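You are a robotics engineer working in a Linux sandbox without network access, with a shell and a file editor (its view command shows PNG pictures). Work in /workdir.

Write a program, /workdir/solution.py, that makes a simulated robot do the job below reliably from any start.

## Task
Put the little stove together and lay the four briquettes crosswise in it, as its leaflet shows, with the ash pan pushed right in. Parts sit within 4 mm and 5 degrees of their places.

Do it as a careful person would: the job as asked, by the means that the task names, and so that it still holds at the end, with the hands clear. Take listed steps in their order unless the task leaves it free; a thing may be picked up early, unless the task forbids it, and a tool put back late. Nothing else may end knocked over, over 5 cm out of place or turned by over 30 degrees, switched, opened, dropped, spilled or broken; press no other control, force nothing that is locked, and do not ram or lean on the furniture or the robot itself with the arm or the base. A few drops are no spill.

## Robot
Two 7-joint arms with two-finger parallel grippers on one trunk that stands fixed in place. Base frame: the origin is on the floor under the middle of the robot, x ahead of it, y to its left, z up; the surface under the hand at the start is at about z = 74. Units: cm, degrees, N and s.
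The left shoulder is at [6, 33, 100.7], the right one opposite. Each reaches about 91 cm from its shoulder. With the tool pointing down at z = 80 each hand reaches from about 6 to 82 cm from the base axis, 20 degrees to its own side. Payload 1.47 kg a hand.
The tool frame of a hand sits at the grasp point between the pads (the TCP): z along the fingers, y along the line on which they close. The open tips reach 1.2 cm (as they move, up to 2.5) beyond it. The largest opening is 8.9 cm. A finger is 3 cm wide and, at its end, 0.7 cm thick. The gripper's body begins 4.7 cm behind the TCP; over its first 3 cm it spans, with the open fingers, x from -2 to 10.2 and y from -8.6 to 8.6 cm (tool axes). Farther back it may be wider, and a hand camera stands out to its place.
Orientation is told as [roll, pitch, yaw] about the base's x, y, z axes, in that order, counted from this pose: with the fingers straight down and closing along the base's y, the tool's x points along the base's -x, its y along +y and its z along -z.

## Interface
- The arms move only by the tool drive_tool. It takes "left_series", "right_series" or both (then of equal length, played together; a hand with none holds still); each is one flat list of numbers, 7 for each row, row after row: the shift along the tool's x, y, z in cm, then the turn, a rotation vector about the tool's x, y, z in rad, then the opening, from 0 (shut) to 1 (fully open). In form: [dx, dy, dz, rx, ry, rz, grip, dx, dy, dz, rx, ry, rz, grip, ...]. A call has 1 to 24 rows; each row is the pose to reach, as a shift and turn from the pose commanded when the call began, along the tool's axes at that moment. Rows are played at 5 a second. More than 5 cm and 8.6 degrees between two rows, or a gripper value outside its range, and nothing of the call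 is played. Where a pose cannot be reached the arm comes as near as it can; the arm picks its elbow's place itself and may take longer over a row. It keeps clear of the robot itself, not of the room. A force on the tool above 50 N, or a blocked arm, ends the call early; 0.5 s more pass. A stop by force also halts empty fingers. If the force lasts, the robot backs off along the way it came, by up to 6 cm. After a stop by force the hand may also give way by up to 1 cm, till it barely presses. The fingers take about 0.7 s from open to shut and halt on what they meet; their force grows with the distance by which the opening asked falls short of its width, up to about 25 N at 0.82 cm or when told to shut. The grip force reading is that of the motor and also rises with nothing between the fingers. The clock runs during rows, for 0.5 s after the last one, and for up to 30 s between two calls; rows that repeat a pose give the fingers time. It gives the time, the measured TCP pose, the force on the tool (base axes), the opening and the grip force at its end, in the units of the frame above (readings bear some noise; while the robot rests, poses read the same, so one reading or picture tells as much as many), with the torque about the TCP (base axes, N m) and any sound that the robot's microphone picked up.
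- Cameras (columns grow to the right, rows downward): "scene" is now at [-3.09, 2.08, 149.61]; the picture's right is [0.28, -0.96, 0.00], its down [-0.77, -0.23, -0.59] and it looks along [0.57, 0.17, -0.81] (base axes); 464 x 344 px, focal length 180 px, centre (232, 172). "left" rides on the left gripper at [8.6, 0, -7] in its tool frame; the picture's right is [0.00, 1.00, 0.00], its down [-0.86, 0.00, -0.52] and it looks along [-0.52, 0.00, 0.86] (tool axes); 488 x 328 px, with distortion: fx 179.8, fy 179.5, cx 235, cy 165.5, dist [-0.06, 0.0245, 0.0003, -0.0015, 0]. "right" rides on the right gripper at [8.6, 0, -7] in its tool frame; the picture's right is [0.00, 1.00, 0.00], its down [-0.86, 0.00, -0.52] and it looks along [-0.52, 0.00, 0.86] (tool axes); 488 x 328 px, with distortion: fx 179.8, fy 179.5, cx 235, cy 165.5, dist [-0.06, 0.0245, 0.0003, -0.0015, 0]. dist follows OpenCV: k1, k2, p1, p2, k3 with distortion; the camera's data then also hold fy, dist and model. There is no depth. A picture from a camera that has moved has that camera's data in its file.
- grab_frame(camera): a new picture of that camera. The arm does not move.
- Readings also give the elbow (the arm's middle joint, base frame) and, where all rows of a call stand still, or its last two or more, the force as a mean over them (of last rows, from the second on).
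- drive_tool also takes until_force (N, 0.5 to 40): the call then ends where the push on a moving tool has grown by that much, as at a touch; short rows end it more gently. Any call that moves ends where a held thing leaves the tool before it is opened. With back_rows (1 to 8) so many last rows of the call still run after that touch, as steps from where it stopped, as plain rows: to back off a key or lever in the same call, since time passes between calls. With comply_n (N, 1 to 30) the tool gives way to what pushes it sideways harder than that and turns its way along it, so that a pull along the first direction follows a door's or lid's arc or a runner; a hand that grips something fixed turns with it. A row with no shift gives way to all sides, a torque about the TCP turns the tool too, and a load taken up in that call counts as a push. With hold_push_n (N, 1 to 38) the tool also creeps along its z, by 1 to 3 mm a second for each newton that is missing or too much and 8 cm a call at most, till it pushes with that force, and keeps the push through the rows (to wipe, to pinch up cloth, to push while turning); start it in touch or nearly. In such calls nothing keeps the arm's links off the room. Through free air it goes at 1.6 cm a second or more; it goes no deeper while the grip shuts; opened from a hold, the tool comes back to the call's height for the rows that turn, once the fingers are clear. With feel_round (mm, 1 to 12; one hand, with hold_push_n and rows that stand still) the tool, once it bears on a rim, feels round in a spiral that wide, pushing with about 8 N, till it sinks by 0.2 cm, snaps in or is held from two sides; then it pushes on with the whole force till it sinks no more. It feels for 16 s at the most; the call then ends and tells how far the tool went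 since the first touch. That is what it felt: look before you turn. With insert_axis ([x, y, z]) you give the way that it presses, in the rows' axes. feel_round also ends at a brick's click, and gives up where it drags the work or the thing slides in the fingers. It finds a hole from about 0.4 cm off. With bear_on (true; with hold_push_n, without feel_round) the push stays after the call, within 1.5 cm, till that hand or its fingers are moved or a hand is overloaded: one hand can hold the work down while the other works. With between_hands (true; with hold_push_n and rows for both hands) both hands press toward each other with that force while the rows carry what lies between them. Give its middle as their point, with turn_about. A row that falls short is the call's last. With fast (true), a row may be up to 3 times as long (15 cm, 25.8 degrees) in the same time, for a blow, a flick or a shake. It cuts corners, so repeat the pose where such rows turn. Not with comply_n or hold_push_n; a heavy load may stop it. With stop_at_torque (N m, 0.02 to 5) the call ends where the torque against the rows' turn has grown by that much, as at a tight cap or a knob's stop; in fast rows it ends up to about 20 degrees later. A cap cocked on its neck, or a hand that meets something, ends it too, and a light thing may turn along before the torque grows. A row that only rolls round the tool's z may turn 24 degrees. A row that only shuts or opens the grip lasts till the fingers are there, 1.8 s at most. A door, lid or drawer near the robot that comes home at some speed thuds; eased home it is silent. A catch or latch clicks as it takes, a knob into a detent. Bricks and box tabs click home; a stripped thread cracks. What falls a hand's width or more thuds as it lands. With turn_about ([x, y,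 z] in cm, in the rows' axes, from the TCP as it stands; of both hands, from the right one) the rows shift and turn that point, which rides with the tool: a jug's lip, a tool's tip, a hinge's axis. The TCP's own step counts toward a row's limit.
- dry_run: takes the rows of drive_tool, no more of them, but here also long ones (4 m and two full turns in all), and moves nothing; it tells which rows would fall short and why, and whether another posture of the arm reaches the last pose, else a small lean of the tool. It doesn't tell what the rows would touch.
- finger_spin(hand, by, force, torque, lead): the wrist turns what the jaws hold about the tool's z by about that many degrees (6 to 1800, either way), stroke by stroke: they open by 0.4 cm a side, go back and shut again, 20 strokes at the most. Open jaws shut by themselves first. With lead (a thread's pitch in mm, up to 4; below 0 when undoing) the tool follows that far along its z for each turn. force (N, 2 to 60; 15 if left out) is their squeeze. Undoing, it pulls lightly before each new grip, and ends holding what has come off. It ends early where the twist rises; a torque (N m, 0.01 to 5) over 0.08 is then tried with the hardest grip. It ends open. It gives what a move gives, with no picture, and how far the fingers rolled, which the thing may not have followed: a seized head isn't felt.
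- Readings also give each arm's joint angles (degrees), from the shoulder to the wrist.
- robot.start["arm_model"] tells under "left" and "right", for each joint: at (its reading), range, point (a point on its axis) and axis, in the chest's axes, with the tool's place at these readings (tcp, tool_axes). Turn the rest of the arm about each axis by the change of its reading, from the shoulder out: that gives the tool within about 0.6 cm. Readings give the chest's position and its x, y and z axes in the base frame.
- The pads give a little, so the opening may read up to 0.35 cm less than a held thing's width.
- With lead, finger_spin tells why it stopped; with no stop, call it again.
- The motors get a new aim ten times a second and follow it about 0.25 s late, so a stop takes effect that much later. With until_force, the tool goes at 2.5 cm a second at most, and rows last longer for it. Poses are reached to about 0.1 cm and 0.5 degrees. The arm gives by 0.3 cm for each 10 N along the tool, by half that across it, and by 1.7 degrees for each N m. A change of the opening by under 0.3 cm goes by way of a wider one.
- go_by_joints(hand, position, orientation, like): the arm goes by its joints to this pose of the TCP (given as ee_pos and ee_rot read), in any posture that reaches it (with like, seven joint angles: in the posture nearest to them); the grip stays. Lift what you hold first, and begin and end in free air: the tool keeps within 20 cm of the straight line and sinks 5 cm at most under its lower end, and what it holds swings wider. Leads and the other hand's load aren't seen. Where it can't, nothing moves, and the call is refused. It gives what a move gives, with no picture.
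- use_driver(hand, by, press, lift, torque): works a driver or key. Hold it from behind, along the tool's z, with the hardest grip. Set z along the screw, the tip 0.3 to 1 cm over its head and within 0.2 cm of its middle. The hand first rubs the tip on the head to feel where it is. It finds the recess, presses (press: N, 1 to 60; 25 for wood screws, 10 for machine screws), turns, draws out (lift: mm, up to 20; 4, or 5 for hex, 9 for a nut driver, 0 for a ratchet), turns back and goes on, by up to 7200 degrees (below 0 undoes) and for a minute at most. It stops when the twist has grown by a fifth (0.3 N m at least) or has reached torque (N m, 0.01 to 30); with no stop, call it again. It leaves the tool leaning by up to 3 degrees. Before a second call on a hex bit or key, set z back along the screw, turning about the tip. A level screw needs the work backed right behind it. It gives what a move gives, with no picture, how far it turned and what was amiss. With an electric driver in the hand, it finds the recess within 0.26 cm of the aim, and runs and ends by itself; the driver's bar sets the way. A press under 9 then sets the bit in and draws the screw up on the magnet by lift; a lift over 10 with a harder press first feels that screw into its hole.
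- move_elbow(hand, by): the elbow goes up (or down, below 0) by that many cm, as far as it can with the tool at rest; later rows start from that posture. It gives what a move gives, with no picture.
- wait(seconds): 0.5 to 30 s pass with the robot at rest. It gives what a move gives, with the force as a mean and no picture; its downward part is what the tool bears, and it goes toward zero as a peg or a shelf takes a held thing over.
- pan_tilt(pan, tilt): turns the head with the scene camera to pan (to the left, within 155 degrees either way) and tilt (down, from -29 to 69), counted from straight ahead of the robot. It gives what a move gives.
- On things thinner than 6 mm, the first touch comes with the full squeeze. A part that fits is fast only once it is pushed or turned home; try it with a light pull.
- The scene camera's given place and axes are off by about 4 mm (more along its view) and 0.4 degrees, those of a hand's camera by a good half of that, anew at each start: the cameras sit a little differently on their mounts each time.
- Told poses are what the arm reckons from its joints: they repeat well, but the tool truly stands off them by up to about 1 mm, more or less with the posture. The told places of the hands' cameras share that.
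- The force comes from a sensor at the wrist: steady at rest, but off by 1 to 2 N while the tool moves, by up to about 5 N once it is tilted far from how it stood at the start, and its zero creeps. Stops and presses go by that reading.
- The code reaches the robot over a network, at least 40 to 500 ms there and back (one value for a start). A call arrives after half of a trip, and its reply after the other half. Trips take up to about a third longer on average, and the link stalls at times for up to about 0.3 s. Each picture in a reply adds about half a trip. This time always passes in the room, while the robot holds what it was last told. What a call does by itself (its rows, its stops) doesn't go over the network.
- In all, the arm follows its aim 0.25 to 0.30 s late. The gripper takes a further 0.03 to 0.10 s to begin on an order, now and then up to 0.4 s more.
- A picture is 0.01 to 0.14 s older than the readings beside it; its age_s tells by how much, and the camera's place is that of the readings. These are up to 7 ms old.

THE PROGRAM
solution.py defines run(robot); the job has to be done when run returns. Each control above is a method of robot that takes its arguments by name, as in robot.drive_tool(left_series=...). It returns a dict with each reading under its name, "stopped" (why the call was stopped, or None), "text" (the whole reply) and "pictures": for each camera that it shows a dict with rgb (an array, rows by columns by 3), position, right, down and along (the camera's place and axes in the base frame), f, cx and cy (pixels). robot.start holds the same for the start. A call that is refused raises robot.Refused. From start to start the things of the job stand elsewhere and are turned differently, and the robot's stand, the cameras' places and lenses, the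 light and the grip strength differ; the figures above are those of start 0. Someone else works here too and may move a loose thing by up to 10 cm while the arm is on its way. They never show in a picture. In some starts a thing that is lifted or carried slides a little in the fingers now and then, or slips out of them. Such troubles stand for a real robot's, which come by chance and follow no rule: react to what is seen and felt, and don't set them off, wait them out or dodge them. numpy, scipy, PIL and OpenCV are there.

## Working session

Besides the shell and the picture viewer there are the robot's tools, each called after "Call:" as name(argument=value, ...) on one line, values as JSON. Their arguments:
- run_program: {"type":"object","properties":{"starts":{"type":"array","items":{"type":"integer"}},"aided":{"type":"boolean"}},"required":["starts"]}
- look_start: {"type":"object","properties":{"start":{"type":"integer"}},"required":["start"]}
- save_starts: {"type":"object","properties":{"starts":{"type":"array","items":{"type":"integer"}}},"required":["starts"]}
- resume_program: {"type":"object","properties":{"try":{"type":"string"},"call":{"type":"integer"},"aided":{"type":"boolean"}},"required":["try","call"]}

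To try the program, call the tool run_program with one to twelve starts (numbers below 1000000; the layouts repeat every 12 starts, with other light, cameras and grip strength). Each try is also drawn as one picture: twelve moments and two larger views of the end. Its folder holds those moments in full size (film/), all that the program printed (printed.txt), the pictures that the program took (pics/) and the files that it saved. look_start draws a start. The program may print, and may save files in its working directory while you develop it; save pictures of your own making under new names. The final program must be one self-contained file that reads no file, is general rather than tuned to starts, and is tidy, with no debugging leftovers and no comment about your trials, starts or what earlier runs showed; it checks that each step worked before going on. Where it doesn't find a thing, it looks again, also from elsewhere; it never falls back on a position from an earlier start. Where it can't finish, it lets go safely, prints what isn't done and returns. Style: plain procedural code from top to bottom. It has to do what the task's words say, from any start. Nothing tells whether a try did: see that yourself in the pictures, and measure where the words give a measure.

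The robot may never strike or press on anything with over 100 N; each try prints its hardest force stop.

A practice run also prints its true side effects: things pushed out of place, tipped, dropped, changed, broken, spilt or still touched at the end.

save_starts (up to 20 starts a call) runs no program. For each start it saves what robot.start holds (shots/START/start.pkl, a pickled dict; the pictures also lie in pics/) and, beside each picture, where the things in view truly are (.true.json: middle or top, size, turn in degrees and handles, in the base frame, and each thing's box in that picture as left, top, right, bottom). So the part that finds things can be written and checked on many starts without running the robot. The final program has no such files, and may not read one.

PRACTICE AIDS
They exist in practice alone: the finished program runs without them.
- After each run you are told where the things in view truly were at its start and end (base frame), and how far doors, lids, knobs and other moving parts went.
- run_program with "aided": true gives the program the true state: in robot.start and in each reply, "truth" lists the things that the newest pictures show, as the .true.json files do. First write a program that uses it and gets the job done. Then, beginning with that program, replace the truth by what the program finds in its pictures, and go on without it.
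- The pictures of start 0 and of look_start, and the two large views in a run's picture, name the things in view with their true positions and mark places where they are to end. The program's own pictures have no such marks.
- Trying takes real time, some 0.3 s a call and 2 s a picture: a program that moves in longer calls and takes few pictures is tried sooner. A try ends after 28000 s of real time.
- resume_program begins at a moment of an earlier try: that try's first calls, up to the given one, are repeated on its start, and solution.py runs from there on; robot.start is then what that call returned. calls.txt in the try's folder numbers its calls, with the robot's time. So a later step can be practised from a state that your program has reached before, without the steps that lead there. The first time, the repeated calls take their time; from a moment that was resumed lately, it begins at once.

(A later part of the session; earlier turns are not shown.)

```bash
cd /workdir && cat src/b_models.py
```

```text
# ---------------------------------------------------------------- shapes of the parts and the hand

def box(xs, ys, zs, mirror=""):
    """A box as its two corners, and its mirror images across the named axes."""
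    return [np.sort([[a * xs[0], b * ys[0], zs[0]], [a * xs[1], b * ys[1], zs[1]]], axis=0)
            for a in (1, -1)[:1 + ("x" in mirror)] for b in (1, -1)[:1 + ("y" in mirror)]]


# Each shape stands on z = 0, and the fingers close on it along its y. The frame's front is its -y.
SHAPES = {kind: np.array(boxes) for kind, boxes in {
    "frame": box((-8.6, 8.6), (-7.8, 7.8), (0, 0.5)) + box((-6.15, 6.15), (-11.3, -7.8), (0, 0.5))
    + box((7, 8.6), (-7.8, 7.8), (0, 4.9), "x") + box((5.8, 7), (-7.8, 7.8), (0, 4.3), "x")
    + box((-7, 7), (6.1, 7.8), (0, 4.9)) + box((-7, 7), (-7.8, -6.1), (3.9, 4.9))
    + box((6.9, 8.6), (6.1, 7.8), (4.3, 13.55), "xy") + box((6.02, 6.9), (5.22, 6.1), (4.3, 13.55), "xy")
    + box((8.34, 8.6), (5.03, 6.1), (4.9, 13.55), "xy") + box((5.83, 6.9), (7.54, 7.8), (4.9, 13.55), "xy"),
    "pan": box((0, 12.92), (-5.6, 5.6), (0, 0.2)) + box((0, 12.92), (5.4, 5.6), (0, 2.55), "y")
    + box((12.72, 12.92), (-5.6, 5.6), (0, 2.55)) + box((-0.27, 0), (-6.2, 6.2), (0, 3.63))
    + box((-4.71, 0), (-0.75, 0.75), (0.67, 2.64)),
    "grate": box((-6.85, 6.85), (-0.78, 0.78), (0, 0.6)) + box((-6.85, 6.85), (3.85, 5.05), (0, 0.6), "y")
    + box((5.82, 6.85), (-4, 4), (0, 0.6), "x")
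    + sum((box((1.553 * i - 0.39, 1.553 * i + 0.39), (-4, 4), (0, 0.6)) for i in range(-3, 4)), [])
    + box((-2.96, 2.96), (-0.35, 0.35), (0, 1.68)) + box((-4.47, 4.47), (4.33, 4.77), (0, 1), "y"),
    "briquette": box((-4.8, 4.8), (-1.6, 1.6), (1.1, 2.4)) + box((-4.8, 4.8), (-0.65, 0.65), (0.15, 3.35))
    + box((-4.8, 4.8), (-1.22, 1.22), (0.53, 2.97)),
    "narrow tile": box((-5.96, 5.96), (-0.555, 0.555), (0, 8.5)),
    "wide tile": box((-6.77, 6.77), (-0.55, 0.55), (0, 8.5)),
    "pot rest": box((-8.3, 8.3), (-0.9, 0.9), (0, 0.96)) + box((3.1, 3.7), (0.9, 4.96), (0, 0.96), "x")
    + box((3.1, 3.7), (1.27, 4.96), (0, 1.96), "x"),
}.items()}
PINS = np.array(box((7.35, 8.15), (6.6, 7.4), (13.55, 15.1), "xy"))
RACK_SLOT = np.array(box((-5, 5), (0.7, 1.6), (-0.8, 1.8), "y") + box((-5, 5), (-1.6, 1.6), (-0.8, -0.1)))
BRIQUETTE_SKIN = np.array([[end * (4.3 + 0.7 * np.sin(a)), r * np.cos(b), 1.75 + r * np.sin(b)]
                           for end in (1, -1) for a in np.radians([0, 22, 45, 68, 90])
                           for r in [1.05 + 0.7 * np.cos(a)] for b in np.radians(np.arange(0, 360, 15))])

# The leaflet's steps: each part and its place in the frame.
PLACES = [("pan", flat(0, -7.8, 0.5, 90)), ("grate", flat(0, 0, 4.3, 0)),
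          ("briquette", flat(0, 2.68, 4.9, 0)), ("briquette", flat(0, -2.68, 4.9, 0)),
          ("briquette", flat(2.68, 0, 8.4, 90)), ("briquette", flat(-2.68, 0, 8.4, 90)),
          ("narrow tile", flat(7.62, 0, 4.9, 90)), ("narrow tile", flat(-7.62, 0, 4.9, 90)),
          ("wide tile", flat(0, 6.82, 4.9, 0)), ("wide tile", flat(0, -6.82, 4.9, 0)),
          ("pot rest", flat(7.75, 0, 13.55, 90)), ("pot rest", flat(-7.75, 0, 13.55, -90))]
LAYERS = [0, 1, 2, 2, 3, 3, 4, 4, 4, 4, 5, 5]   # from the grate up, each layer covers those before it

# The shelf that overhangs the back of the bench, and the leaflets that lean on it
SHELF_EDGE = 79.5
SHELF = [(np.array(box((0, 14), (-70, 70), (4.2, 5.5))), pose((SHELF_EDGE, 0, TABLE))),
         (np.array(box((0, 4), (-70, 70), (0, 35))), pose((SHELF_EDGE, 0, TABLE + 5.5), (0, 32, 0)))]

FULL_OPENING = 8.89


def solid(kind):
    return np.concatenate([SHAPES[kind], PINS]) if kind == "frame" else SHAPES[kind]


def bounds(kind):
    return np.array([[SHAPES[kind][:, 0].min(0), SHAPES[kind][:, 1].max(0)]])


def flips(kind):
    """The turns about the upright after which a part looks the same."""
    return (0,) if kind in ("frame", "pan", "pot rest") else (0, 180)


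def tip_reach(width):
    """How far the fingertips reach beyond the grasp point; they swing on links."""
    return np.sqrt(5.5 ** 2 - (width / 2 - 0.9) ** 2) - 3.0


def hand_boxes(width):
    w, tip = width / 2, tip_reach(width)
    return np.array(box((-1.6, 1.6), (w, w + 0.75), (tip - 1, tip), "y")
                    + box((-1.6, 1.6), (w, w + 1.2), (tip - 4, tip - 1), "y")
                    + box((-1.6, 1.6), (w + 0.3, w + 2.5), (tip - 6, tip - 3.6), "y")
                    + box((-0.8, 0.8), (w + 1, w + 4), (tip - 7, tip - 5.2), "y")
                    + box((-0.8, 0.8), (1, w + 4.9), (tip - 9.5, tip - 6.2), "y")
                    + box((-2.3, 3.3), (-5.4, 5.4), (-10, -4.7)) + box((-3.9, 3.9), (-5.2, 5.2), (-20, -9))
                    + box((-5.7, -3), (-1.8, 1.8), (-12, -8.4)) + box((3.7, 8.7), (-1, 1), (-12.8, -9.3))
                    + box((8, 11.5), (-1.3, 1.3), (-9.8, -6.6)))


def distance_to(boxes, points):
    """Distance of each point from the nearest box, below 0 inside it."""
    out = np.maximum(boxes[:, 0] - points[:, None], points[:, None] - boxes[:, 1])
    return (norm(np.maximum(out, 0), axis=2) + np.minimum(out.max(2), 0)).min(1)


def hides(boxes, eye, points):
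    """Whether a box stands between the eye and each point."""
    ray = (eye - points)[:, None] + 1e-9
    a, b = (boxes[:, 0] + 0.004 - points[:, None]) / ray, (boxes[:, 1] - 0.004 - points[:, None]) / ray
    enters, leaves = np.minimum(a, b).max(2), np.maximum(a, b).min(2)
    return ((enters < leaves) & (leaves > 0) & (enters < 1)).any(1)


def skin(boxes, step):
    """Points on the outside of the boxes."""
    points = []
    for low, high in boxes:
        grid = np.array(list(itertools.product(
            *[np.linspace(a, b, int(np.ceil((b - a) / step)) + 1) for a, b in zip(low, high)])))
        points.append(grid[(np.isclose(grid, low) | np.isclose(grid, high)).any(1)])
    points = np.concatenate(points)
    return points[distance_to(boxes, points) > -0.01]


@functools.cache
def edges(kind):
    """Points along the edges of a shape, and the edge's direction at each."""
    boxes, points, directions = SHAPES[kind], [], []
    for axis in range(3):
        along, u, v = np.roll(np.eye(3), -axis, axis=0)
        steps = np.arange((boxes @ along).min() + 0.151, (boxes @ along).max(), min(np.ptp(boxes @ along) / 8, 0.3))
        grid = np.array(list(itertools.product(steps, np.unique(boxes @ u), np.unique(boxes @ v)))) @ [along, u, v]
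        for shift in (-0.14, 0.14):
            filled = sum(distance_to(boxes, grid + shift * along + 0.01 * (a * u + b * v)) < 0
                         for a in (1, -1) for b in (1, -1))
            grid = grid[filled % 2 == 1]
        points.append(grid)
        directions.append(np.tile(along, (len(grid), 1)))
    return np.concatenate(points), np.concatenate(directions)
```

```bash
cd /workdir && cat src/c_vision.py
```

```text
# ---------------------------------------------------------------- pictures

CAMERA = pose((8.56, 0, -7.03), (0, -31.15, 0)) @ pose(turn=(0, 0, 90))   # in the tool's frame

# kind: its colour, the heights at which its outline is sought, and how true its shape is
LOOKS = {"frame": ("blue", (0.5, 4.9, 13.5), 0.03), "pan": ("steel", (1.5,), 0.04), "grate": ("dark", (0.6,), 0.03),
         "briquette": ("dark", (1.75,), 0.12), "pot rest": ("dark", (0.9,), 0.03),
         "narrow tile": ("beige", (8.5,), 0.06), "wide tile": ("red", (8.5,), 0.06)}


def ramp(x, zero, one):
    return np.clip((x - zero) / (one - zero), 0, 1)


def camera(view):
    return view["told"] @ state["mount"][view["hand"]]


def pixels(view, points):
    """Projects points given in the camera's frame."""
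    depth = np.maximum(points[..., 2], 0.3)
    x, y = points[..., 0] / depth, points[..., 1] / depth
    fx, fy, cx, cy, k1, k2, p1, p2, k3 = view["lens"]
    r = np.minimum(x * x + y * y, 4)
    s = 1 + r * (k1 + r * (k2 + r * k3))
    return np.stack([fx * (x * s + 2 * p1 * x * y + p2 * (r + 2 * x * x)) + cx,
                     fy * (y * s + p1 * (r + 2 * y * y) + 2 * p2 * x * y) + cy], -1)


def sample(image, uv, method=cv2.INTER_LINEAR):
    """Reads an image at a list or a grid of pixels; it is 0 outside."""
    if uv.ndim == 2:
        return sample(image, uv[:, None], method)[:, 0]
    return cv2.remap(image, np.clip(uv, -9, 9999).astype(np.float32), None, method)


def seen_at(view, image, points):
    return sample(image, pixels(view, placed(inv(camera(view)), points)))


def uncovered(view, things):
    """A mask of the pixels that show none of the things' boxes."""
    mask = np.ones(view["image"].shape[:2], np.uint8)
    for boxes, T in things:
        for piece in boxes:
            points = placed(inv(camera(view)) @ T, skin(piece[None], 3))
            points = points[points[:, 2] > np.maximum(0.3 * norm(points[:, :2], axis=1), 1)]
            if len(points):
                cv2.fillConvexPoly(mask, cv2.convexHull(np.rint(pixels(view, points)).astype(np.int32)), 0)
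    return cv2.erode(mask, np.ones((5, 5)), borderValue=0).astype(np.float32)


def view_of(hand, picture, width):
    told = pose(picture["position"])
    told[:3, :3] = Rotation.from_matrix(np.array([picture["right"], picture["down"], picture["along"]]).T).as_matrix()
    view = {"hand": hand, "told": told, "image": cv2.GaussianBlur(picture["rgb"].astype(np.float32), (0, 0), 0.5),
            "lens": (picture["f"], picture.get("fy", picture["f"]), picture["cx"], picture["cy"],
                     *picture.get("dist", np.zeros(5)))}
    view["clear"] = uncovered(view, [(hand_boxes(width)[:-2], told @ inv(CAMERA))])
    return view


def look(hand):
    view = view_of(hand, snapshot(hand), opening(hand))
    note_tool(hand, view["told"] @ inv(CAMERA), 0.4)
    return view


def snapshot(hand):
    return state["robot"].grab_frame(camera=hand)["pictures"][hand]


def log_colour(view):
    return np.log(cv2.GaussianBlur(view["image"], (0, 0), 0.6) + 4)


def learn_wood(hand, views):
    """Takes the bench's colour in this camera as the measure for all other colours."""
    bench = np.array([(x, y, TABLE) for x in range(35, 75) for y in range(-30, 30)], float)
    tones = np.concatenate([seen_at(view, log_colour(view), bench)[seen_at(view, view["clear"], bench) > 0.9]
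                            for view in views])
    state["wood"][hand] = np.median(tones[tones[:, 0] - tones[:, 2] > 0.2], axis=0)


def colour(view, name):
    """For each pixel, how well it matches a named colour, from 0 to 1."""
    if "wood" not in view:
        r, g, b = np.moveaxis(log_colour(view) - state["wood"][view["hand"]], 2, 0)
        warm, green, light = r - b, g - (r + b) / 2, (r + g + b) / 3
        blue = ramp(warm, -0.75, -1.05)
        grey = ramp(warm + 0.35 * np.minimum(light + 0.3, 0), -0.2, -0.45) * ramp(green, 0.03, 0)
        grey *= ramp(warm, -1.25, -0.95)
        red = ramp(green, -0.08, -0.16) * ramp(warm, 0, 0.2)
        view.update(blue=blue, dark=grey * ramp(light, 0.1, -0.1), steel=np.maximum(grey * ramp(light, -0.5, 0), red),
                    beige=ramp(green, -0.01, 0.02) * ramp(green - 0.2 * warm, 0.03, 0.06) * ramp(light, -1.5, 0.6),
                    red=red * ramp(light, -2, 0), wood=ramp(abs(warm), 0.18, 0.08) * ramp(abs(green), 0.05, 0.025))
    return view[name]


# ---------------------------------------------------------------- fitting a shape to pictures

def in_sight(view, points, others):
    """Which points lie in the picture, hidden neither by the hand nor by other things."""
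    seen = seen_at(view, view["clear"], points) > 0.9
    for boxes, T in others:
        seen[seen] = ~hides(boxes, placed(inv(T), camera(view)[:3, 3]), placed(inv(T), points[seen]))
    return seen


def visible_edges(kind, T, view, others):
    """Edge points that the view shows, their directions, and on which sides the part lies."""
    to_camera = inv(camera(view)) @ T
    eye = inv(to_camera)[:3, 3]
    if kind == "briquette":
        hull = cv2.convexHull(pixels(view, placed(to_camera, BRIQUETTE_SKIN)).astype(np.float32), returnPoints=False)
        corners = BRIQUETTE_SKIN[hull[:, 0]]
        runs = [(a + (b - a) * (i + 0.5) / n, unit(b - a)) for a, b in zip(corners, np.roll(corners, -1, 0))
                for n in [int(norm(b - a) / 0.3) + 1] for i in range(n)]
        points, directions = np.moveaxis(np.array(runs), 1, 0)
    else:
        points, directions = edges(kind)
        every = slice(None, None, 2 if norm(eye) > 30 and len(points) > 1000 else 1)
        points, directions = points[every], directions[every]
    keep = in_sight(view, placed(T, points), others)
    keep &= norm(np.cross(directions, unit(points - eye)), axis=1) > 0.3
    points, directions = points[keep], directions[keep]
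    across = unit(np.cross(directions, points - eye))
    margin = 0.6 if kind == "briquette" else 0.15
    sides = np.array([hides(SHAPES[kind], eye, eye + 3 * (points + s * margin * across - eye)) for s in (1, -1)]).T
    if kind == "briquette":
        inward = (across * ((0, 0, 1.75) - points)).sum(1)
        sides = np.array([inward > 0, inward <= 0]).T
    return points, directions, sides


def edge_evidence(kind, T, view, others, about, span, play):
    """Across each visible edge: the picture's contrast, and how the edge moves with part and camera."""
    points, directions, sides = visible_edges(kind, T, view, others)
    if len(points) < 5:
        return None
    to_camera = inv(camera(view)) @ T
    q = placed(to_camera, points)
    uv = pixels(view, q)
    along = unit(pixels(view, placed(to_camera, points + 0.01 * directions)) - uv)
    normal = along[:, ::-1] * (1, -1)
    rate = np.stack([((pixels(view, q + 0.01 * e) - uv) * normal).sum(1) / 0.01 for e in np.eye(3)], 1)
    to_about = inv(about) @ camera(view)
    push = rate @ to_about[:3, :3].T
    J = np.zeros((len(q), 18))
    J[:, :6] = np.c_[push, np.radians(np.cross(placed(to_about, q), push))]
    J[:, 6 + 6 * HANDS.index(view["hand"]):][:, :6] = -np.c_[rate, np.radians(np.cross(q, rate))]

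    line = uv[:, None] + np.arange(-span - 2, span + 2.1, 0.5)[:, None] * normal[:, None]
    tones = sum(sample(view["image"], line + s * along[:, None], cv2.INTER_CUBIC) for s in (-1, 0, 1)) / 3
    contrast = norm(tones[:, 5:-3] - tones[:, 3:-5], axis=2) * sample(view["clear"], line[:, 4:-4])
    own = ramp(sample(colour(view, LOOKS[kind][0]), line), 0, 0.5)
    inside, outside = (np.maximum(own[:, 8:] * s[:, :1], own[:, :-8] * s[:, 1:]) for s in (sides, ~sides))
    own = inside * (1 - 0.7 * outside * (LOOKS[kind][0] != "dark"))

    offsets = uv[:, None] - uv
    apart = abs((offsets * normal[:, None]).sum(2))
    crowded = ((apart > 0.4) & (apart < 2.6) & (norm(offsets, axis=2) < 4.5) & (abs(normal @ normal.T) > 0.8)).any(1)
    error = np.hypot(0.3, max(LOOKS[kind][2], play) * norm(rate, axis=1)) * np.where(crowded, 3, 1)
    in_line = ((apart < 2) & (abs(normal @ normal.T) > 0.95)).sum(1)
    return J, contrast, 0.3 + 0.7 * own, error, 4 / (5 + in_line), ~sides.all(1)


def best_twist(J, strength, spread, span):
    """Of many twists within the spread, the one that puts most edges on contrast."""
    few = slice(None, None, len(J) // 500 + 1)
    J, strength = J[few, :6], strength[few]
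    best, rows = np.zeros(6), np.arange(len(J))
    for scale in (1, 0.3, 0.1):
        blur = max(0.1 * scale * np.median(norm(J * spread, axis=1)), 0.5)
        soft = cv2.GaussianBlur(strength.astype(np.float32), (0, 1), 2 * blur)
        twists = best + SCATTER * spread * scale
        at = np.clip(np.rint(2 * (twists @ J.T + span)).astype(int), 0, 4 * span)
        best = twists[np.argmax(soft[rows, at].mean(1) * (1 - 0.01 * ((twists / spread) ** 2).sum(1)))]
    return best


SCATTER = np.vstack([np.zeros(6), np.random.default_rng(0).normal(size=(4000, 6))])


def fit(kind, T, views, spread, others=(), about=None, riders=(), calibrate=False):
    """Fits a part's pose to the pictures, and with calibrate also the cameras' mounts.

    spread is how far the pose may be off, along and about the axes of about (or its own).
    others may hide the part; riders are kinds and poses on the part that move with it.
    Returns the pose and the share of its outline that the pictures bear out.
    """
    about, pieces = T if about is None else about, [(kind, np.eye(4)), *riders]
    spread = np.concatenate([spread, np.tile(np.repeat([0.2, 0.4], 3), 2) * (1 if calibrate else 1e-4)])
    total, share = np.zeros(18), 0.0
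    for span in (36, 8, 4):
        hiding = [*others, *[(solid(name), T @ seat) for name, seat in pieces]]
        evidence = [e for name, seat in pieces for view in views
                    if (e := edge_evidence(name, T @ seat, view, hiding, about, span, 0.12 * (name != kind)))]
        if not evidence:
            return T, 0.0
        J, contrast, own, error, worth, outline = (np.concatenate(column) for column in zip(*evidence))
        twist = np.zeros(18)
        if span > 8:
            twist[:6] = best_twist(J, np.minimum(contrast, 25) * own * (worth / error)[:, None] ** 0.5, spread[:6], span)
        else:
            left, middle, right = contrast[:, :-2], contrast[:, 1:-1], contrast[:, 2:]
            peaks = ((middle >= left) & (middle > right)) * np.sqrt(middle) * own[:, 1:-1]
            places = np.arange(0.5 - span, span - 0.4, 0.5) + 0.25 * (left - right) / np.minimum(left + right - 2 * middle, -1e-3)
            rows = np.arange(len(J))
            for loose in np.array([1, 0.6, 0.3, 0.1]) * span / 4:
                width = np.minimum(error, 1.5) + loose
                pick = np.argmax(peaks * np.exp(-0.5 * ((places - (J @ twist)[:, None]) / (2 * width[:, None])) ** 2), 1)
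                offset = places[rows, pick]
                firm = ramp(middle[rows, pick], 3, 14) * own[rows, pick + 1] * (peaks[rows, pick] > 0)
                for _ in range(3):
                    weight = worth * firm / error ** 2 / (1 + ((offset - J @ twist) / width) ** 2) ** 2
                    twist = np.linalg.solve((J.T * weight) @ J + np.diag(spread ** -2.0),
                                            (J.T * weight) @ offset - total / spread ** 2)
            borne = (abs(offset - J @ twist) < 0.3 + 1.2 * np.minimum(error, 1.5)) * ramp(firm, 0.1, 0.5)
            counts = np.where(outline, 1, 0.4)
            share = borne @ counts / (counts.sum() + 8)
        total += twist
        step = about @ pose(twist[:3], twist[3:6]) @ inv(about)
        T, about = step @ T, step @ about
        for hand, change in zip(HANDS, twist[6:].reshape(2, 6) * calibrate):
            state["mount"][hand] = state["mount"][hand] @ pose(change[:3], change[3:])
    return T, share


def on_table(shift, turn, height=0.05):
    """The spread of a pose that can only slide and turn on a level surface."""
    return np.array([shift, shift, height, 0.1, 0.1, turn])


# ---------------------------------------------------------------- finding parts

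CELL = 0.4
BENCH = np.stack(np.meshgrid(np.arange(18, 94, CELL), np.arange(-66, 70, CELL), indexing="ij"), -1)


def bench_points(height):
    return np.dstack([BENCH, np.full(BENCH.shape[:2], TABLE + height)])


def seen_from_above(name, views, masks, height):
    """For each bench cell, how well the pictures agree on the colour at that height."""
    points = bench_points(height)
    total, weights = 0, 1e-9
    for view, mask in zip(views, masks):
        rays = camera(view)[:3, 3] - points
        weight = seen_at(view, mask, points) * (np.maximum(rays[..., 2], 0) / norm(rays, axis=2)) ** 4
        total = total + weight * np.log1p(8 * seen_at(view, colour(view, name), points))
        weights = weights + weight
    return (np.expm1(total / weights) / 8).astype(np.float32)


def map_bench(views):
    """Marks the cells on and close round the wooden bench; things farther off are no part of the job."""
    wood = seen_from_above("wood", views, [view["clear"] for view in views], 0) > 0.4
    labels = cv2.connectedComponents(cv2.morphologyEx(wood.astype(np.uint8), cv2.MORPH_OPEN, np.ones((5, 5))))[1]
    sizes = np.bincount(labels.ravel())[1:]
    if sizes.sum() < 5000:
        raise Trouble("the bench is not in sight")
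    cells = BENCH[np.isin(labels, 1 + np.flatnonzero(sizes > 0.1 * sizes.max()))]
    state["bench"] = ((BENCH > cells.min(0) - 11) & (BENCH < cells.max(0) + 11)).all(2)


def candidates(kind, views, others, base, count):
    """Scores and level poses at which the part's colour, seen from above, has the part's outline."""
    name, heights, _ = LOOKS[kind]
    masks = [view["clear"] * uncovered(view, others) for view in views]
    cells = np.stack(np.meshgrid(*[np.arange(-40, 41) * CELL] * 2, [0], indexing="ij"), -1).reshape(-1, 3)
    yaws = np.arange(0, 360 // len(flips(kind)), 4)
    scores, found = np.zeros((len(yaws), *BENCH.shape[:2])), []
    for height in heights:
        plan = seen_from_above(name, views, masks, base + height)
        flattened = SHAPES[kind][SHAPES[kind][:, 1, 2] > height - 1.4] * (1, 1, 0) + [(0, 0, -9), (0, 0, 9)]
        for score, yaw in zip(scores, yaws):
            outside = distance_to(flattened, placed(flat(0, 0, 0, -yaw), cells)).reshape(81, 81)
            inner, ring = ramp(outside, 0.2, -0.2), ramp(outside, -0.2, 0.2) * (outside < 1.1)
            score += cv2.filter2D(plan, -1, inner / inner.sum() - ring / ring.sum()) * state["bench"]
    for _ in range(count):
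        k, i, j = np.unravel_index(scores.argmax(), scores.shape)
        if scores[k, i, j] < 0.1:
            break
        found.append((scores[k, i, j], flat(*BENCH[i, j], TABLE + base, yaws[k])))
        scores[abs(wrap((yaws - yaws[k]) * 360 / (yaws[-1] + 4))) < 50, max(i - 6, 0):i + 7, max(j - 6, 0):j + 7] = 0
    return found


def footprint(kind, T):
    """Distance of each bench cell from the part, seen from above."""
    free = np.ones(BENCH.shape[:2], np.uint8)
    free[cells_of(placed(T, skin(SHAPES[kind], CELL)))] = 0
    return cv2.distanceTransform(free, cv2.DIST_L2, 5) * CELL


def things(*but):
    """Boxes and poses of all that is known, but for the named parts."""
    known = [(solid(p["kind"]), p["pose"]) for p in parts if all(p is not q for q in but)]
    return known + [(RACK_SLOT, T) for T in state["rack"]] + SHELF


def frame_pose():
    return parts[0]["pose"]


def open_steps():
    return [step for step in range(len(PLACES)) if all(p["step"] != step for p in parts)]


def set_frame(F):
    """Notes a new pose of the frame; what is built in goes along."""
    change = F @ inv(frame_pose())
    for part in parts:
        if part["built"]:
            part["pose"] = change @ part["pose"]


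def fit_frame(F, views, spread, calibrate=False):
    """Fits the frame together with the tiles and rests that cover it."""
    built = [p for p in parts[1:] if p["built"]]
    riders = [PLACES[p["step"]] for p in built if LAYERS[p["step"]] > 3]
    inside = [(solid(p["kind"]), F @ inv(frame_pose()) @ p["pose"]) for p in built if LAYERS[p["step"]] <= 3]
    return fit("frame", F, views, spread, things(*parts[:1], *built) + inside, None, riders, calibrate)


def find_frame(views):
    """Finds the frame. The first time, the two cameras' mounts are measured on it as well."""
    first, results = not parts, []
    if not first:
        F, share = fit_frame(frame_pose(), views, on_table(0.4, 2))
        if share > 0.72:
            set_frame(F)
            return True
    for score, F in candidates("frame", views, [], 0, 6):
        if first:
            state["mount"] = {hand: np.eye(4) for hand in HANDS}
        for spread in (on_table(0.6, 3), on_table(0.2, 1)):
            F, share = fit_frame(F, views, spread, first)
        results.append((0.5 * score + share, share, F, dict(state["mount"])))
    if not results or max(r[1] for r in results) < 0.6:
        return False
    _, _, F, state["mount"] = max(results, key=lambda r: r[0])
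    if first:
        parts.append({"kind": "frame", "pose": F, "built": True, "step": None})
    set_frame(F)
    return True


def missing_kinds():
    """A kind for each part that has not been found."""
    kinds = [kind for kind, _ in PLACES]
    for part in parts[1:]:
        kinds.remove(part["kind"])
    return kinds


@functools.cache
def core(kind):
    """Points a little way inside a part."""
    inset = np.minimum(0.25, 0.45 * np.diff(SHAPES[kind], axis=1)) * [[1], [-1]]
    return skin(SHAPES[kind] + inset, 1)


def roughness(T, views):
    """How uneven the pictures are where a briquette would lie; a true one is plain."""
    points, slopes = placed(T, skin(np.array(box((-3.8, 3.8), (-0.7, 0.7), (1.5, 2.6))), 0.3)), [[1]]
    for view in views:
        slope = norm(np.gradient(log_colour(view).mean(2)), axis=0)
        slopes.append(seen_at(view, slope, points)[in_sight(view, points, things())])
    return np.concatenate(slopes).mean()


def try_pose(kind, T, views, spread=(0.6, 0.6, 0.4, 3, 3, 5)):
    """Fits a part near any pose. Nothing bears it out where something known takes up that room."""
    for scale in (1, 0.3):
        T, share = fit(kind, T, views, scale * np.array(spread), things())
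    if kind == "briquette":
        T = T @ pose((0, 0, 1.75), (-np.degrees(np.arctan2(T[2, 1], T[2, 2])), 0, 0)) @ pose((0, 0, -1.75))
    shared = max(np.mean(distance_to(boxes, placed(inv(P) @ T, core(kind))) < -0.1) for boxes, P in things())
    false = shared > 0.1 or kind == "briquette" and share > 0.5 and roughness(T, views) > 0.06
    return share * (not false), T


def add_part(kind, T):
    parts.append({"kind": kind, "pose": T, "built": False, "step": None})


def find_on_bench(views):
    """Finds the parts that stand the right way up on the bench or in the rack."""
    slots, state["rack"] = state["rack"], []
    for kind in ("pan", "grate", "narrow tile", "wide tile", "pot rest", "briquette"):
        results, racked = [], "tile" in kind
        if kind in missing_kinds():
            for score, T in candidates(kind, views, things()[:1], 0.8 * racked, missing_kinds().count(kind) + 5):
                T, share = fit(kind, T, views, on_table(0.5, 3), things() + [(RACK_SLOT, T)] * racked)
                results.append((score + share, T))
        for value, T in sorted(results, key=lambda r: -r[0]):
            body = placed(T, skin(SHAPES[kind], 1))
            shared = np.mean([distance_to(boxes, placed(inv(P), body)) < 0.3 for boxes, P in things()], axis=1)
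            if kind in missing_kinds() and value > 0.95 and shared.max() < 0.15:
                add_part(kind, T)
                state["rack"] += [T] * racked
    if all(any(gap(T, slot)[0] < 1.5 for slot in slots) for T in state["rack"]):
        state["rack"] = slots


def still_lost(former):
    """Of the parts known before, one by one those that have not turned up again."""
    for part in former:
        same = [p for p in parts if p["kind"] == part["kind"] and gap(p["pose"], part["pose"])[0] < 1]
        if part["kind"] in missing_kinds() and not same:
            yield part


def find_again(part, views):
    """Looks for a part round the pose at which it was last known."""
    close_share, close = try_pose(part["kind"], part["pose"], views, (0.1, 0.25, 0.02, 0.1, 0.1, 1))
    share, T = try_pose(part["kind"], part["pose"], views)
    if close_share > max(share - 0.08, 0.55) or share > 0.6:
        add_part(part["kind"], close if close_share > share - 0.08 else T)


def unexplained(name, views, middle):
    """For each cell of the space round a spot, how well the pictures agree on a new thing of this colour."""
    alike = [(solid(p["kind"]), p["pose"]) for p in parts if LOOKS[p["kind"]][0] == name]
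    space = np.stack(np.mgrid[-60:61, -60:61, 0:48], -1).reshape(121, -1, 3) * CELL + (*middle, TABLE)
    total, count = 0, 1
    for view in views:
        marks = np.where(colour(view, name) > 0.3, uncovered(view, alike), -0.5 - 2 * uncovered(view, things()))
        seen = seen_at(view, np.dstack([marks * view["clear"], view["clear"]]), space)
        total, count = total + seen[..., 0], count + seen[..., 1]
    return (total / count).reshape(121, 121, 48)


def height_map():
    """For each bench cell, how high the known things stand there."""
    tops = np.zeros(BENCH.shape[:2], np.float32)
    for boxes, T in things()[:-len(SHELF)]:
        points = placed(T, skin(boxes, 0.3))
        np.maximum.at(tops, cells_of(points), points[:, 2] - TABLE)
    return cv2.erode(tops, np.ones((2, 2)))


def find_fallen(part, views):
    """Looks for a part in any pose, lying on other things, round the spot where it was lost."""
    kind, middle, rng = part["kind"], part["pose"][:2, 3], np.random.default_rng(len(views))
    volume, tops = unexplained(LOOKS[kind][0], views, middle), height_map()
    centre = core(kind).mean(0)
    body = rng.permutation(core(kind))[:200] - centre

    def settle(spots, turns):
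        points = body @ turns.as_matrix().transpose(0, 2, 1) + np.pad(spots, ((0, 0), (0, 1)))[:, None]
        heights = (at_cells(tops, points) - points[..., 2]).max(1) + 0.25
        points[..., 2] += heights[:, None]
        cells = np.clip(np.rint((points - (*middle, 0)) / CELL).astype(int) + (60, 60, 0), 0, (120, 120, 47))
        return volume[tuple(np.moveaxis(cells, 2, 0))].mean(1) - (turns.apply(UP)[:, 2] < 0.3), heights

    count, keep = 30000, 60
    tilts = rng.normal(size=(count, 3)) * (1, 1, 0) * rng.choice([3, 10, 20, 30], (count, 1))
    yaws = yaw_of(part["pose"]) + rng.normal(size=(count, 1)) * rng.choice([10, 40, 180], (count, 1))
    turns = Rotation.from_rotvec(yaws * UP, degrees=True) * Rotation.from_rotvec(tilts, degrees=True)
    spots = middle + rng.normal(size=(count, 2)) * rng.choice([2, 5, 9], (count, 1))
    best = np.argsort(-settle(spots, turns)[0])[:keep]
    for scale in np.geomspace(1, 0.08, 12):
        jitter = rng.normal(size=(keep, 120, 5)) * scale * (np.arange(120) > 0)[:, None]
        best, jitter = np.repeat(best, 120), jitter.reshape(-1, 5)
        spots, turns = spots[best] + 1.2 * jitter[:, :2], turns[best] * Rotation.from_rotvec(0.2 * jitter[:, 2:])
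        scores, heights = settle(spots, turns)
        best = scores.reshape(keep, 120).argmax(1) + 120 * np.arange(keep)
    guesses = []
    for i in best[np.argsort(-scores[best])]:
        T = pose((*spots[i], TABLE + heights[i]), turns[i].as_rotvec(degrees=True)) @ pose(-centre)
        if len(guesses) < 8 and all(apart(kind, T, other @ flat(0, 0, 0, flip)) > 1.5 for other in guesses for flip in flips(kind)):
            guesses.append(T)
    share, T = max((try_pose(kind, T, views) for T in guesses), key=lambda result: result[0])
    if share > 0.55:
        add_part(kind, T)


def map_clutter(views):
    """For each bench cell, up to what height something unknown may stand there."""
    masks = [view["clear"] * uncovered(view, things()[:-len(SHELF)]) for view in views]
    taken = np.min([footprint(p["kind"], p["pose"]) for p in parts], axis=0) > 2
    taken &= BENCH[..., 0] < SHELF_EDGE - 0.5
    state["clutter"] = np.zeros(BENCH.shape[:2])
    for height in np.arange(0, 17, 2.0):
        points = bench_points(height)
        seen = np.array([seen_at(view, mask, points) > 0.9 for view, mask in zip(views, masks)])
        wood = np.array([seen_at(view, colour(view, "wood"), points) > 0.5 for view in views])
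        taken &= (seen & wood).sum(0) < 0.4 * seen.sum(0)
        state["clutter"][cv2.morphologyEx(taken.astype(np.uint8), cv2.MORPH_OPEN, np.ones((2, 2))) > 0] = height + 1


def cells_of(points):
    cells = np.clip(np.rint((points[..., :2] - BENCH[0, 0]) / CELL).astype(int), 0, np.array(BENCH.shape[:2]) - 1)
    return cells[..., 0], cells[..., 1]


def at_cells(grid, points):
    """Reads a map of the bench at level positions."""
    return grid[cells_of(points)]
```

```bash
cd /workdir && cat src/d_motion.py src/e_plan.py
```

```text
# ---------------------------------------------------------------- arms

SHOULDER = {"left": np.array([6.0, 33.0, 100.7]), "right": np.array([6.0, -33.0, 100.7])}
SIDE = {"left": 1, "right": -1}


def call(control, **arguments):
    """Uses a control of the robot and keeps its reading."""
    try:
        state["reading"] = getattr(state["robot"], control)(**arguments)
    except state["robot"].Refused as refusal:
        raise Trouble(f"the robot refused a move: {refusal}") from None
    return state["reading"]


def read_tool(hand):
    T = pose(state["reading"][hand + "_ee_pos"])
    T[:3, :3] = Rotation.from_euler("xyz", state["reading"][hand + "_ee_rot"], degrees=True).as_matrix()
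    return T @ DOWN


def note_tool(hand, T, trust):
    """Notes where a tool is; a held part goes along.

    The arm rounds its aim, so the aim is tracked apart and follows a close reading only by trust.
    """
    aim = state["aim"][hand]
    distance, angle = gap(aim, T)
    trust = 1 if distance > 0.25 or angle > 0.8 else trust
    state["aim"][hand] = aim @ pose(trust * (inv(aim) @ T)[:3, 3], trust * turn_of(inv(aim) @ T))
    state["tool"][hand] = T
    if hand in state["held"]:
        state["held"][hand]["pose"] = T @ inv(state["held"][hand]["grip"])


def tool_pose(hand):
    return state["tool"][hand]


def opening(hand):
    return state["reading"][hand + "_opening"]


def bearing(hand, point):
    out = point - SHOULDER[hand]
    return np.degrees(np.arctan2(out[1], out[0]))


def lean_and_yaw(T):
    """Splits a tool's orientation into a yaw followed by a lean about a level axis."""
    axis = np.cross(-UP, T[:3, 2])
    lean = unit(axis) * np.degrees(np.arctan2(norm(axis), -T[2, 2]))
    return lean, yaw_of(pose(turn=-lean) @ T @ DOWN)


def posture(hand, T):
    """With the elbow up: the cm that the arm could still stretch, and the roll of its last joint."""
    out = T[:3, 3] - 24.7 * T[:3, 2] - SHOULDER[hand]
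    along = unit(out - T[:3, 2] * (out @ T[:3, 2]))
    return 64.9 - norm(out - 7.6 * along), np.degrees(np.arctan2(along @ T[:3, 1], along @ T[:3, 0]))


def in_reach(hand, T):
    """The pose, leant toward the shoulder as far as the arm needs it."""
    axis = unit(np.cross(T[:3, 3] - SHOULDER[hand], UP))
    for lean in range(0, 50, 2):
        leant = pose(T[:3, 3], lean * axis) @ pose(-T[:3, 3]) @ T
        if posture(hand, leant)[0] > 1.5:
            break
    return leant


def rows_between(hand, A, B, roll, step):
    """Poses from A to B; the tool turns the way round that the last joint allows."""
    (lean_a, yaw_a), (lean_b, yaw_b) = lean_and_yaw(A), lean_and_yaw(B)
    turn = wrap(yaw_b - yaw_a)
    roll += turn - bearing(hand, B[:3, 3]) + bearing(hand, A[:3, 3])
    extra = -360 * np.sign(roll) * (abs(roll) > 180 and abs(turn) > 15)
    degrees = abs(turn + extra) + norm(lean_b - lean_a)
    count = int(np.ceil(max(norm(B[:3, 3] - A[:3, 3]) / step, degrees / min(8.0, 2.5 * step + 1), 1)))
    rows = [pose(A[:3, 3] + s * (B[:3, 3] - A[:3, 3]), lean_a + s * (lean_b - lean_a))
            @ flat(0, 0, 0, yaw_a + s * (turn + extra)) @ DOWN for s in np.arange(1, count + 1) / count]
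    return rows, roll + extra


def move(hand, *poses, step=4.0, width=None, **options):
    """Drives the tool through the poses. Returns why it was stopped, or None."""
    if width is not None:
        state["grip"][hand] = float(np.clip(width / FULL_OPENING, 0, 1))
    rows, at = [], state["aim"][hand]
    roll = SIDE[hand] * state["reading"][hand + "_joint angles"][6]
    for T in poses:
        more, roll = rows_between(hand, at, T, roll, step)
        rows, at = rows + more, T
    for chunk in np.array_split(np.array(rows), int(np.ceil(len(rows) / 24))):
        series = [[*R[:3, 3], *np.radians(turn_of(R)), state["grip"][hand]] for R in inv(state["aim"][hand]) @ chunk]
        stopped = call("drive_tool", **{hand + "_series": np.ravel(series).tolist()}, **options)["stopped"]
        state["aim"][hand] = chunk[-1]
        note_tool(hand, read_tool(hand), 1 if stopped else 0.1)
        if hand in state["held"] and opening(hand) < state["held"][hand]["hold"].width - 0.45:
            lost = state["held"].pop(hand)
            set_grip(hand, lost["hold"].wide)
            raise Trouble(f"the {lost['kind']} slipped out of the fingers")
        if stopped:
            return stopped
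    return None


def set_grip(hand, width):
    state["grip"][hand] = float(np.clip(width / FULL_OPENING, 0, 1))
    call("drive_tool", **{hand + "_series": [0, 0, 0, 0, 0, 0, state["grip"][hand]] * 3})


# ---------------------------------------------------------------- choosing grasps

# A way to hold a part: where the fingertips close on it and at what yaw, its width there, the opening to come
# with, how far the tool may lean along the fingers' faces and across them, and a cost for a second choice.
Hold = collections.namedtuple("Hold", "site yaw width wide lean across cost")
HOLDS = {"pan": [Hold((-2.9, 0, 0.35), 0, 1.5, 4.0, 10, 3, 0)],
         "grate": [Hold((0, 0, 0.7), 0, 0.7, 3.0, 10, 3, 0)],
         "briquette": [Hold((0, 0, 1.25), 0, 3.5, 4.7, 30, 16, 0)],
         "narrow tile": [Hold((0, 0, 5.7), 0, 1.2, 2.4, 20, 7, 0)],
         "wide tile": [Hold((0, 0, 6.2), 0, 1.2, 2.4, 20, 7, 0)],
         "pot rest": [Hold((0, 2.9, 0.2), 90, 7.4, 8.8, 15, 2, 0), Hold((0, 0, 0.15), 0, 1.8, 3.6, 15, 4, 20)]}
OVERHEAD = 17.5   # height over the bench at which things are carried
PAN_RUN = 14.2    # how far in front of its place the pan starts
TOUCH, FAR = 100, 1000   # the costs of a grasp at which the hand touches something, or is out of reach


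def raised(T, height):
    return pose((0, 0, height)) @ T


@functools.cache
def hand_skin(width):
    return skin(hand_boxes(width), 0.7)


def strain(hand, T):
    """A cost for being near the end of the arm's reach or of the wrist's roll."""
    spare, roll = posture(hand, T)
    return 2 * max(2.5 - spare, 0) ** 2 + FAR * (spare < 0.3) + (max(abs(roll) - 130, 0) / 8) ** 2 + abs(roll) / 300


def crowding(T, width, others):
    """A cost for the hand coming close to things."""
    points = placed(T, hand_skin(width))
    cost = min(np.sum(points[:, 2] - TABLE < at_cells(state["clutter"], points)) / 8, 40)
    for boxes, P in others:
        local = placed(inv(P), points)
        near = local[((local > boxes[:, 0].min(0) - 1) & (local < boxes[:, 1].max(0) + 1)).all(1)]
        if len(near):
            distance = distance_to(boxes, near).min()
            cost += 8 * max(1 - distance, 0) ** 2 + TOUCH * (distance < 0.03)
    return cost


def way_in(kind, goal, built):
    """The part's poses from over its goal down to it."""
    start = goal @ pose((-PAN_RUN, 0, 0)) if kind == "pan" and built else goal
    top = TABLE + OVERHEAD - goal[2, 3]
    return [raised(start, height) for height in np.linspace(top, 0, 6)] + [goal]


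def best_goal(hand, part, hold, grip, goal, built):
    """Of the ways round in which the part may lie at its goal, the one that suits this grip best."""
    options, others = [], things(part)
    for flip in flips(part["kind"]):
        tools = [T @ grip for T in way_in(part["kind"], goal @ flat(0, 0, 0, flip), built)]
        cost = max(strain(hand, T) for T in tools[1:])
        if cost < FAR:
            cost += max(crowding(T, hold.width + 0.6, others) for T in tools[2:])
        options.append((cost, flip))
    return min(options)


def backed_off(T, distance):
    """The tool's pose, drawn back upward in the plane of its fingers."""
    return pose(distance * unit(UP - T[:3, 1] * T[2, 1])) @ T


def grasps(kind):
    """The ways to take a part: a cost, the hold, and the tool's pose on the part as it comes and once it has gripped."""
    round_part = kind == "briquette"
    for hold, flip, slide in itertools.product(HOLDS[kind], (0, 180), (0, -2, 2) if round_part else (0,)):
        pivot = flat(*((0, 0, 1.75) if round_part else hold.site), hold.yaw)
        for lean in np.arange(-hold.lean, hold.lean + 1, 5.0):
            square = (flat(*hold.site, hold.yaw + flip) @ pose((slide + np.clip(-0.04 * lean, -0.8, 0.8), 0, 0), (0, lean, 0))
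                      @ DOWN @ pose((0, 0, -tip_reach(hold.width) - 1.5 * np.tan(np.radians(abs(lean))))))
            for across in np.linspace(-1, 1, 9):
                pick = pivot @ pose(turn=(across * hold.across, 0, 0)) @ inv(pivot) @ square
                cost = hold.cost + 6 * (lean / hold.lean) ** 2 + 6 * abs(across) + abs(slide)
                yield cost, hold, pick, pick if round_part else square


def best_grasp(part, goal, built):
    """Cost, hand, hold and the two tool poses of the grasp that best brings the part to the goal."""
    others, options = things(part), []
    for hand, (cost, hold, pick, grip) in itertools.product(HANDS, grasps(part["kind"])):
        tools = [backed_off(part["pose"] @ pick, distance) for distance in (0, 2, 4.5)]
        options.append((cost + strain(hand, tools[2]), hand, hold, pick, grip, tools))
    best, placing = (np.inf,), {}
    for cost, hand, hold, pick, grip, tools in sorted(options, key=lambda option: option[0]):
        if cost > min(best[0], FAR):
            break
        cost += max(crowding(T, hold.wide, others) for T in tools)
        if cost < best[0]:
            if (hand, id(grip)) not in placing:
                placing[hand, id(grip)] = best_goal(hand, part, hold, grip, goal, built)[0]
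            best = min(best, (cost + placing[hand, id(grip)], hand, hold, pick, grip), key=lambda option: option[0])
    return best


# ---------------------------------------------------------------- choosing where the frame stands

# Level poses are pairs of complex numbers here: a position and a heading.
POSTS = np.array([7.3 + 6.5j, -7.3 + 6.5j, 7.3 - 6.5j, -7.3 - 6.5j])
REACH = {"pan": 68, "grate": 67, "briquette": 69, "narrow tile": 66, "wide tile": 66, "pot rest": 68}
TRAIL = 14.5   # drawn by a post, the frame follows like a trailer of this length
FIXED = 1 << 20


def level(T):
    return complex(*T[:2, 3]), complex(*T[:2, 0])


def lifted(position, heading):
    return flat(position.real, position.imag, TABLE, np.degrees(np.angle(heading)))


def at_level(grid, points):
    return at_cells(grid, np.stack([points.real, points.imag], -1))


def drawn(position, heading, post, pull):
    """The frame's pose after a post has been drawn by a straight pull."""
    angle = np.angle(heading * post / pull)
    turned = heading * np.exp(1j * (2 * np.arctan(np.tan(angle / 2) * np.exp(-abs(pull) / TRAIL)) - angle))
    return position + pull + (heading - turned) * post, turned


def frame_outline():
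    corners = np.array([8.6 + 7.8j, 8.6 - 7.8j, 6.2 - 7.8j, 6.2 - 11.3j, 0.8 - 11.3j, 0.8 - 12.8j])
    corners = np.concatenate([corners, -corners[::-1].conj()])
    return np.concatenate([np.linspace(a, b, int(abs(b - a) / 1.2) + 1, endpoint=False)
                           for a, b in zip(corners, np.roll(corners, -1))])


def pan_corridor():
    return np.array([x + 1j * y for x in np.linspace(-6.6, 6.6, 11) for y in np.arange(-11.3, -28, -1.2)
                     if y > -23 or abs(x) < 3])


def beyond_reach(position, heading, places):
    """By how many cm the worst of these places lies too far for the hands that can fetch its part."""
    worst = np.zeros(np.shape(position))
    for kind, seat in places:
        spots = np.array([-10.7j, -(10.7 + PAN_RUN) * 1j] if kind == "pan" else [level(seat)[0]])
        spots = np.asarray(position)[..., None] + np.asarray(heading)[..., None] * spots
        for part in (p for p in parts if p["kind"] == kind and not p["built"]):
            far = {hand: norm((part["pose"][:3, 3] - SHOULDER[hand])[:2]) for hand in HANDS}
            over = [np.maximum(abs(spots - complex(*SHOULDER[hand][:2])) - REACH[kind], 26 - spots.real).max(-1)
                    for hand in HANDS if far[hand] <= max(min(far.values()), 66)]
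            worst = np.maximum(worst, np.min(over, axis=0))
    return worst


def obstacle_map():
    """For each bench cell, one bit for each loose part that lies there, and FIXED for the rest."""
    position, heading = level(frame_pose())
    bits = np.where((cv2.dilate(state["clutter"], np.ones((5, 5))) > 0) | (BENCH[..., 0] > SHELF_EDGE), FIXED, 0)
    room = np.full(bits.shape, 9.0)
    for i, part in enumerate(parts):
        if not part["built"]:
            distance = footprint(part["kind"], part["pose"])
            margin = np.clip(at_level(distance, position + heading * frame_outline()).min() - 0.45, 0, 0.9)
            bits |= np.where(distance <= margin, FIXED if "tile" in part["kind"] else 1 << i, 0)
            room = np.minimum(room, distance) if part["kind"] != "pan" else room
    for T in state["rack"]:
        bits |= np.where(footprint("narrow tile", T) <= 0.9, FIXED, 0)
    return bits, room


def in_pans_way(bits, position, heading):
    pans = sum(1 << i for i, part in enumerate(parts) if part["kind"] == "pan")
    corridor = np.asarray(position)[..., None] + np.asarray(heading)[..., None] * pan_corridor()
    return np.bitwise_or.reduce(at_level(bits, corridor), axis=-1) & ~pans


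def plan_frame(needed, later):
    """Up to three pulls that bring the places within reach, and the parts that lie in the way."""
    bits, room = obstacle_map()
    outline, farthest = frame_outline(), max(frame_pose()[0, 3], 60) + 1
    lengths, ways = np.arange(1.5, 25, 1.5), np.exp(1j * np.radians(np.arange(0, 360, 15)))
    shoulders = np.array([complex(*SHOULDER[hand][:2]) for hand in HANDS])

    def judge(position, heading, hit, effort):
        if needed[0][0] == "pan":
            hit = hit | in_pans_way(bits, position, heading)
        gap = at_level(room, position[:, None] + heading[:, None] * outline).min(1)
        return (effort + 25 * sum((hit >> i) & 1 for i in range(len(parts))) + 1000 * (hit >= FIXED)
                + 30 * beyond_reach(position, heading, needed) + np.minimum(3 * beyond_reach(position, heading, later), 15)
                + 2.5 * np.maximum(5 - gap, 0)), hit

    position, heading = level(frame_pose())
    cost, hit = judge(np.array([position]), np.array([heading]), np.array([0]), 0.0)
    best, beam = (cost[0], hit[0], []), [(position, heading, 0, 0.0, [])]
    for _ in range(3):
        grown = []
        for (position, heading, swept, effort, pulls), post in itertools.product(beam, POSTS):
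            pull = ways[abs(np.angle(heading * post / ways)) < np.radians(115), None] * lengths
            to, turned = drawn(position, heading, post, pull)
            touched = np.bitwise_or.reduce(at_level(bits, to[..., None] + turned[..., None] * outline), axis=2)
            touched = np.bitwise_or.accumulate(touched, axis=1) | swept
            hitch = position + heading * post
            far = np.maximum(abs((hitch + pull)[..., None] - shoulders), abs(hitch - shoulders)).min(2)
            keep = (touched < FIXED) & (far < 67) & (to.real < farthest) & (abs(pull) > 2)
            if keep.any():
                pull, to, turned, touched = pull[keep], to[keep], turned[keep], touched[keep]
                spent = effort + 7 + 0.3 * abs(pull)
                cost, hit = judge(to, turned, touched, spent)
                grown += [(cost[i], hit[i], (to[i], turned[i], touched[i], spent[i], pulls + [(post, pull[i])]))
                          for i in np.argsort(cost)[:40:2]]
        grown.sort(key=lambda option: option[0])
        if grown and grown[0][0] < best[0]:
            best = (*grown[0][:2], grown[0][2][4])
        beam = [option[2] for option in grown[:80:2]]
    if best[1] >= FIXED:
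        raise Trouble("there is no room to slide the pan in")
    return best[2], [part for i, part in enumerate(parts) if best[1] >> i & 1]


def free_spots(part, pulls=()):
    """Poses to put a part aside, clear of all else and of where the frame is going; the best first."""
    if "tile" in part["kind"]:
        return [T for T in state["rack"] if all(p is part or gap(T, p["pose"])[0] > 1.5 for p in parts)]
    position, heading = level(frame_pose())
    used = [position + heading * frame_outline()]
    for post, pull in pulls:
        used += [p + h * frame_outline() for p, h in zip(*drawn(position, heading, post, pull * np.linspace(0.1, 1, 10)))]
        position, heading = drawn(position, heading, post, pull)
    used = np.concatenate(used + [position + heading * pan_corridor()] * (0 in open_steps()))
    room = cv2.distanceTransform((state["clutter"] == 0).astype(np.uint8), cv2.DIST_L2, 5) * CELL
    room = np.min([room] + [footprint(p["kind"], p["pose"]) for p in parts if p is not part], axis=0)
    body, options = skin(SHAPES[part["kind"]], 1.5), []
    now, facing = level(part["pose"])
    for x, y, turn in itertools.product(range(30, 68, 2), range(-44, 45, 2), (0, 45, 90, 135)):
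        T = lifted(complex(x, y), facing * np.exp(1j * np.radians(turn)))
        points = placed(T, body)
        gap = at_cells(room, points).min()
        if gap > 1.5 and points[:, 0].min() > 26:
            gap = min(gap, abs((points[::4, 0] + 1j * points[::4, 1])[:, None] - used[::2]).min() - 1)
            options.append((6 * max(6 - gap, 0) + 100 * (gap < 1) + 0.5 * abs(complex(x, y) - now) + turn / 45, T))
    return [T for _, T in sorted(options, key=lambda option: option[0])[:400]]
```

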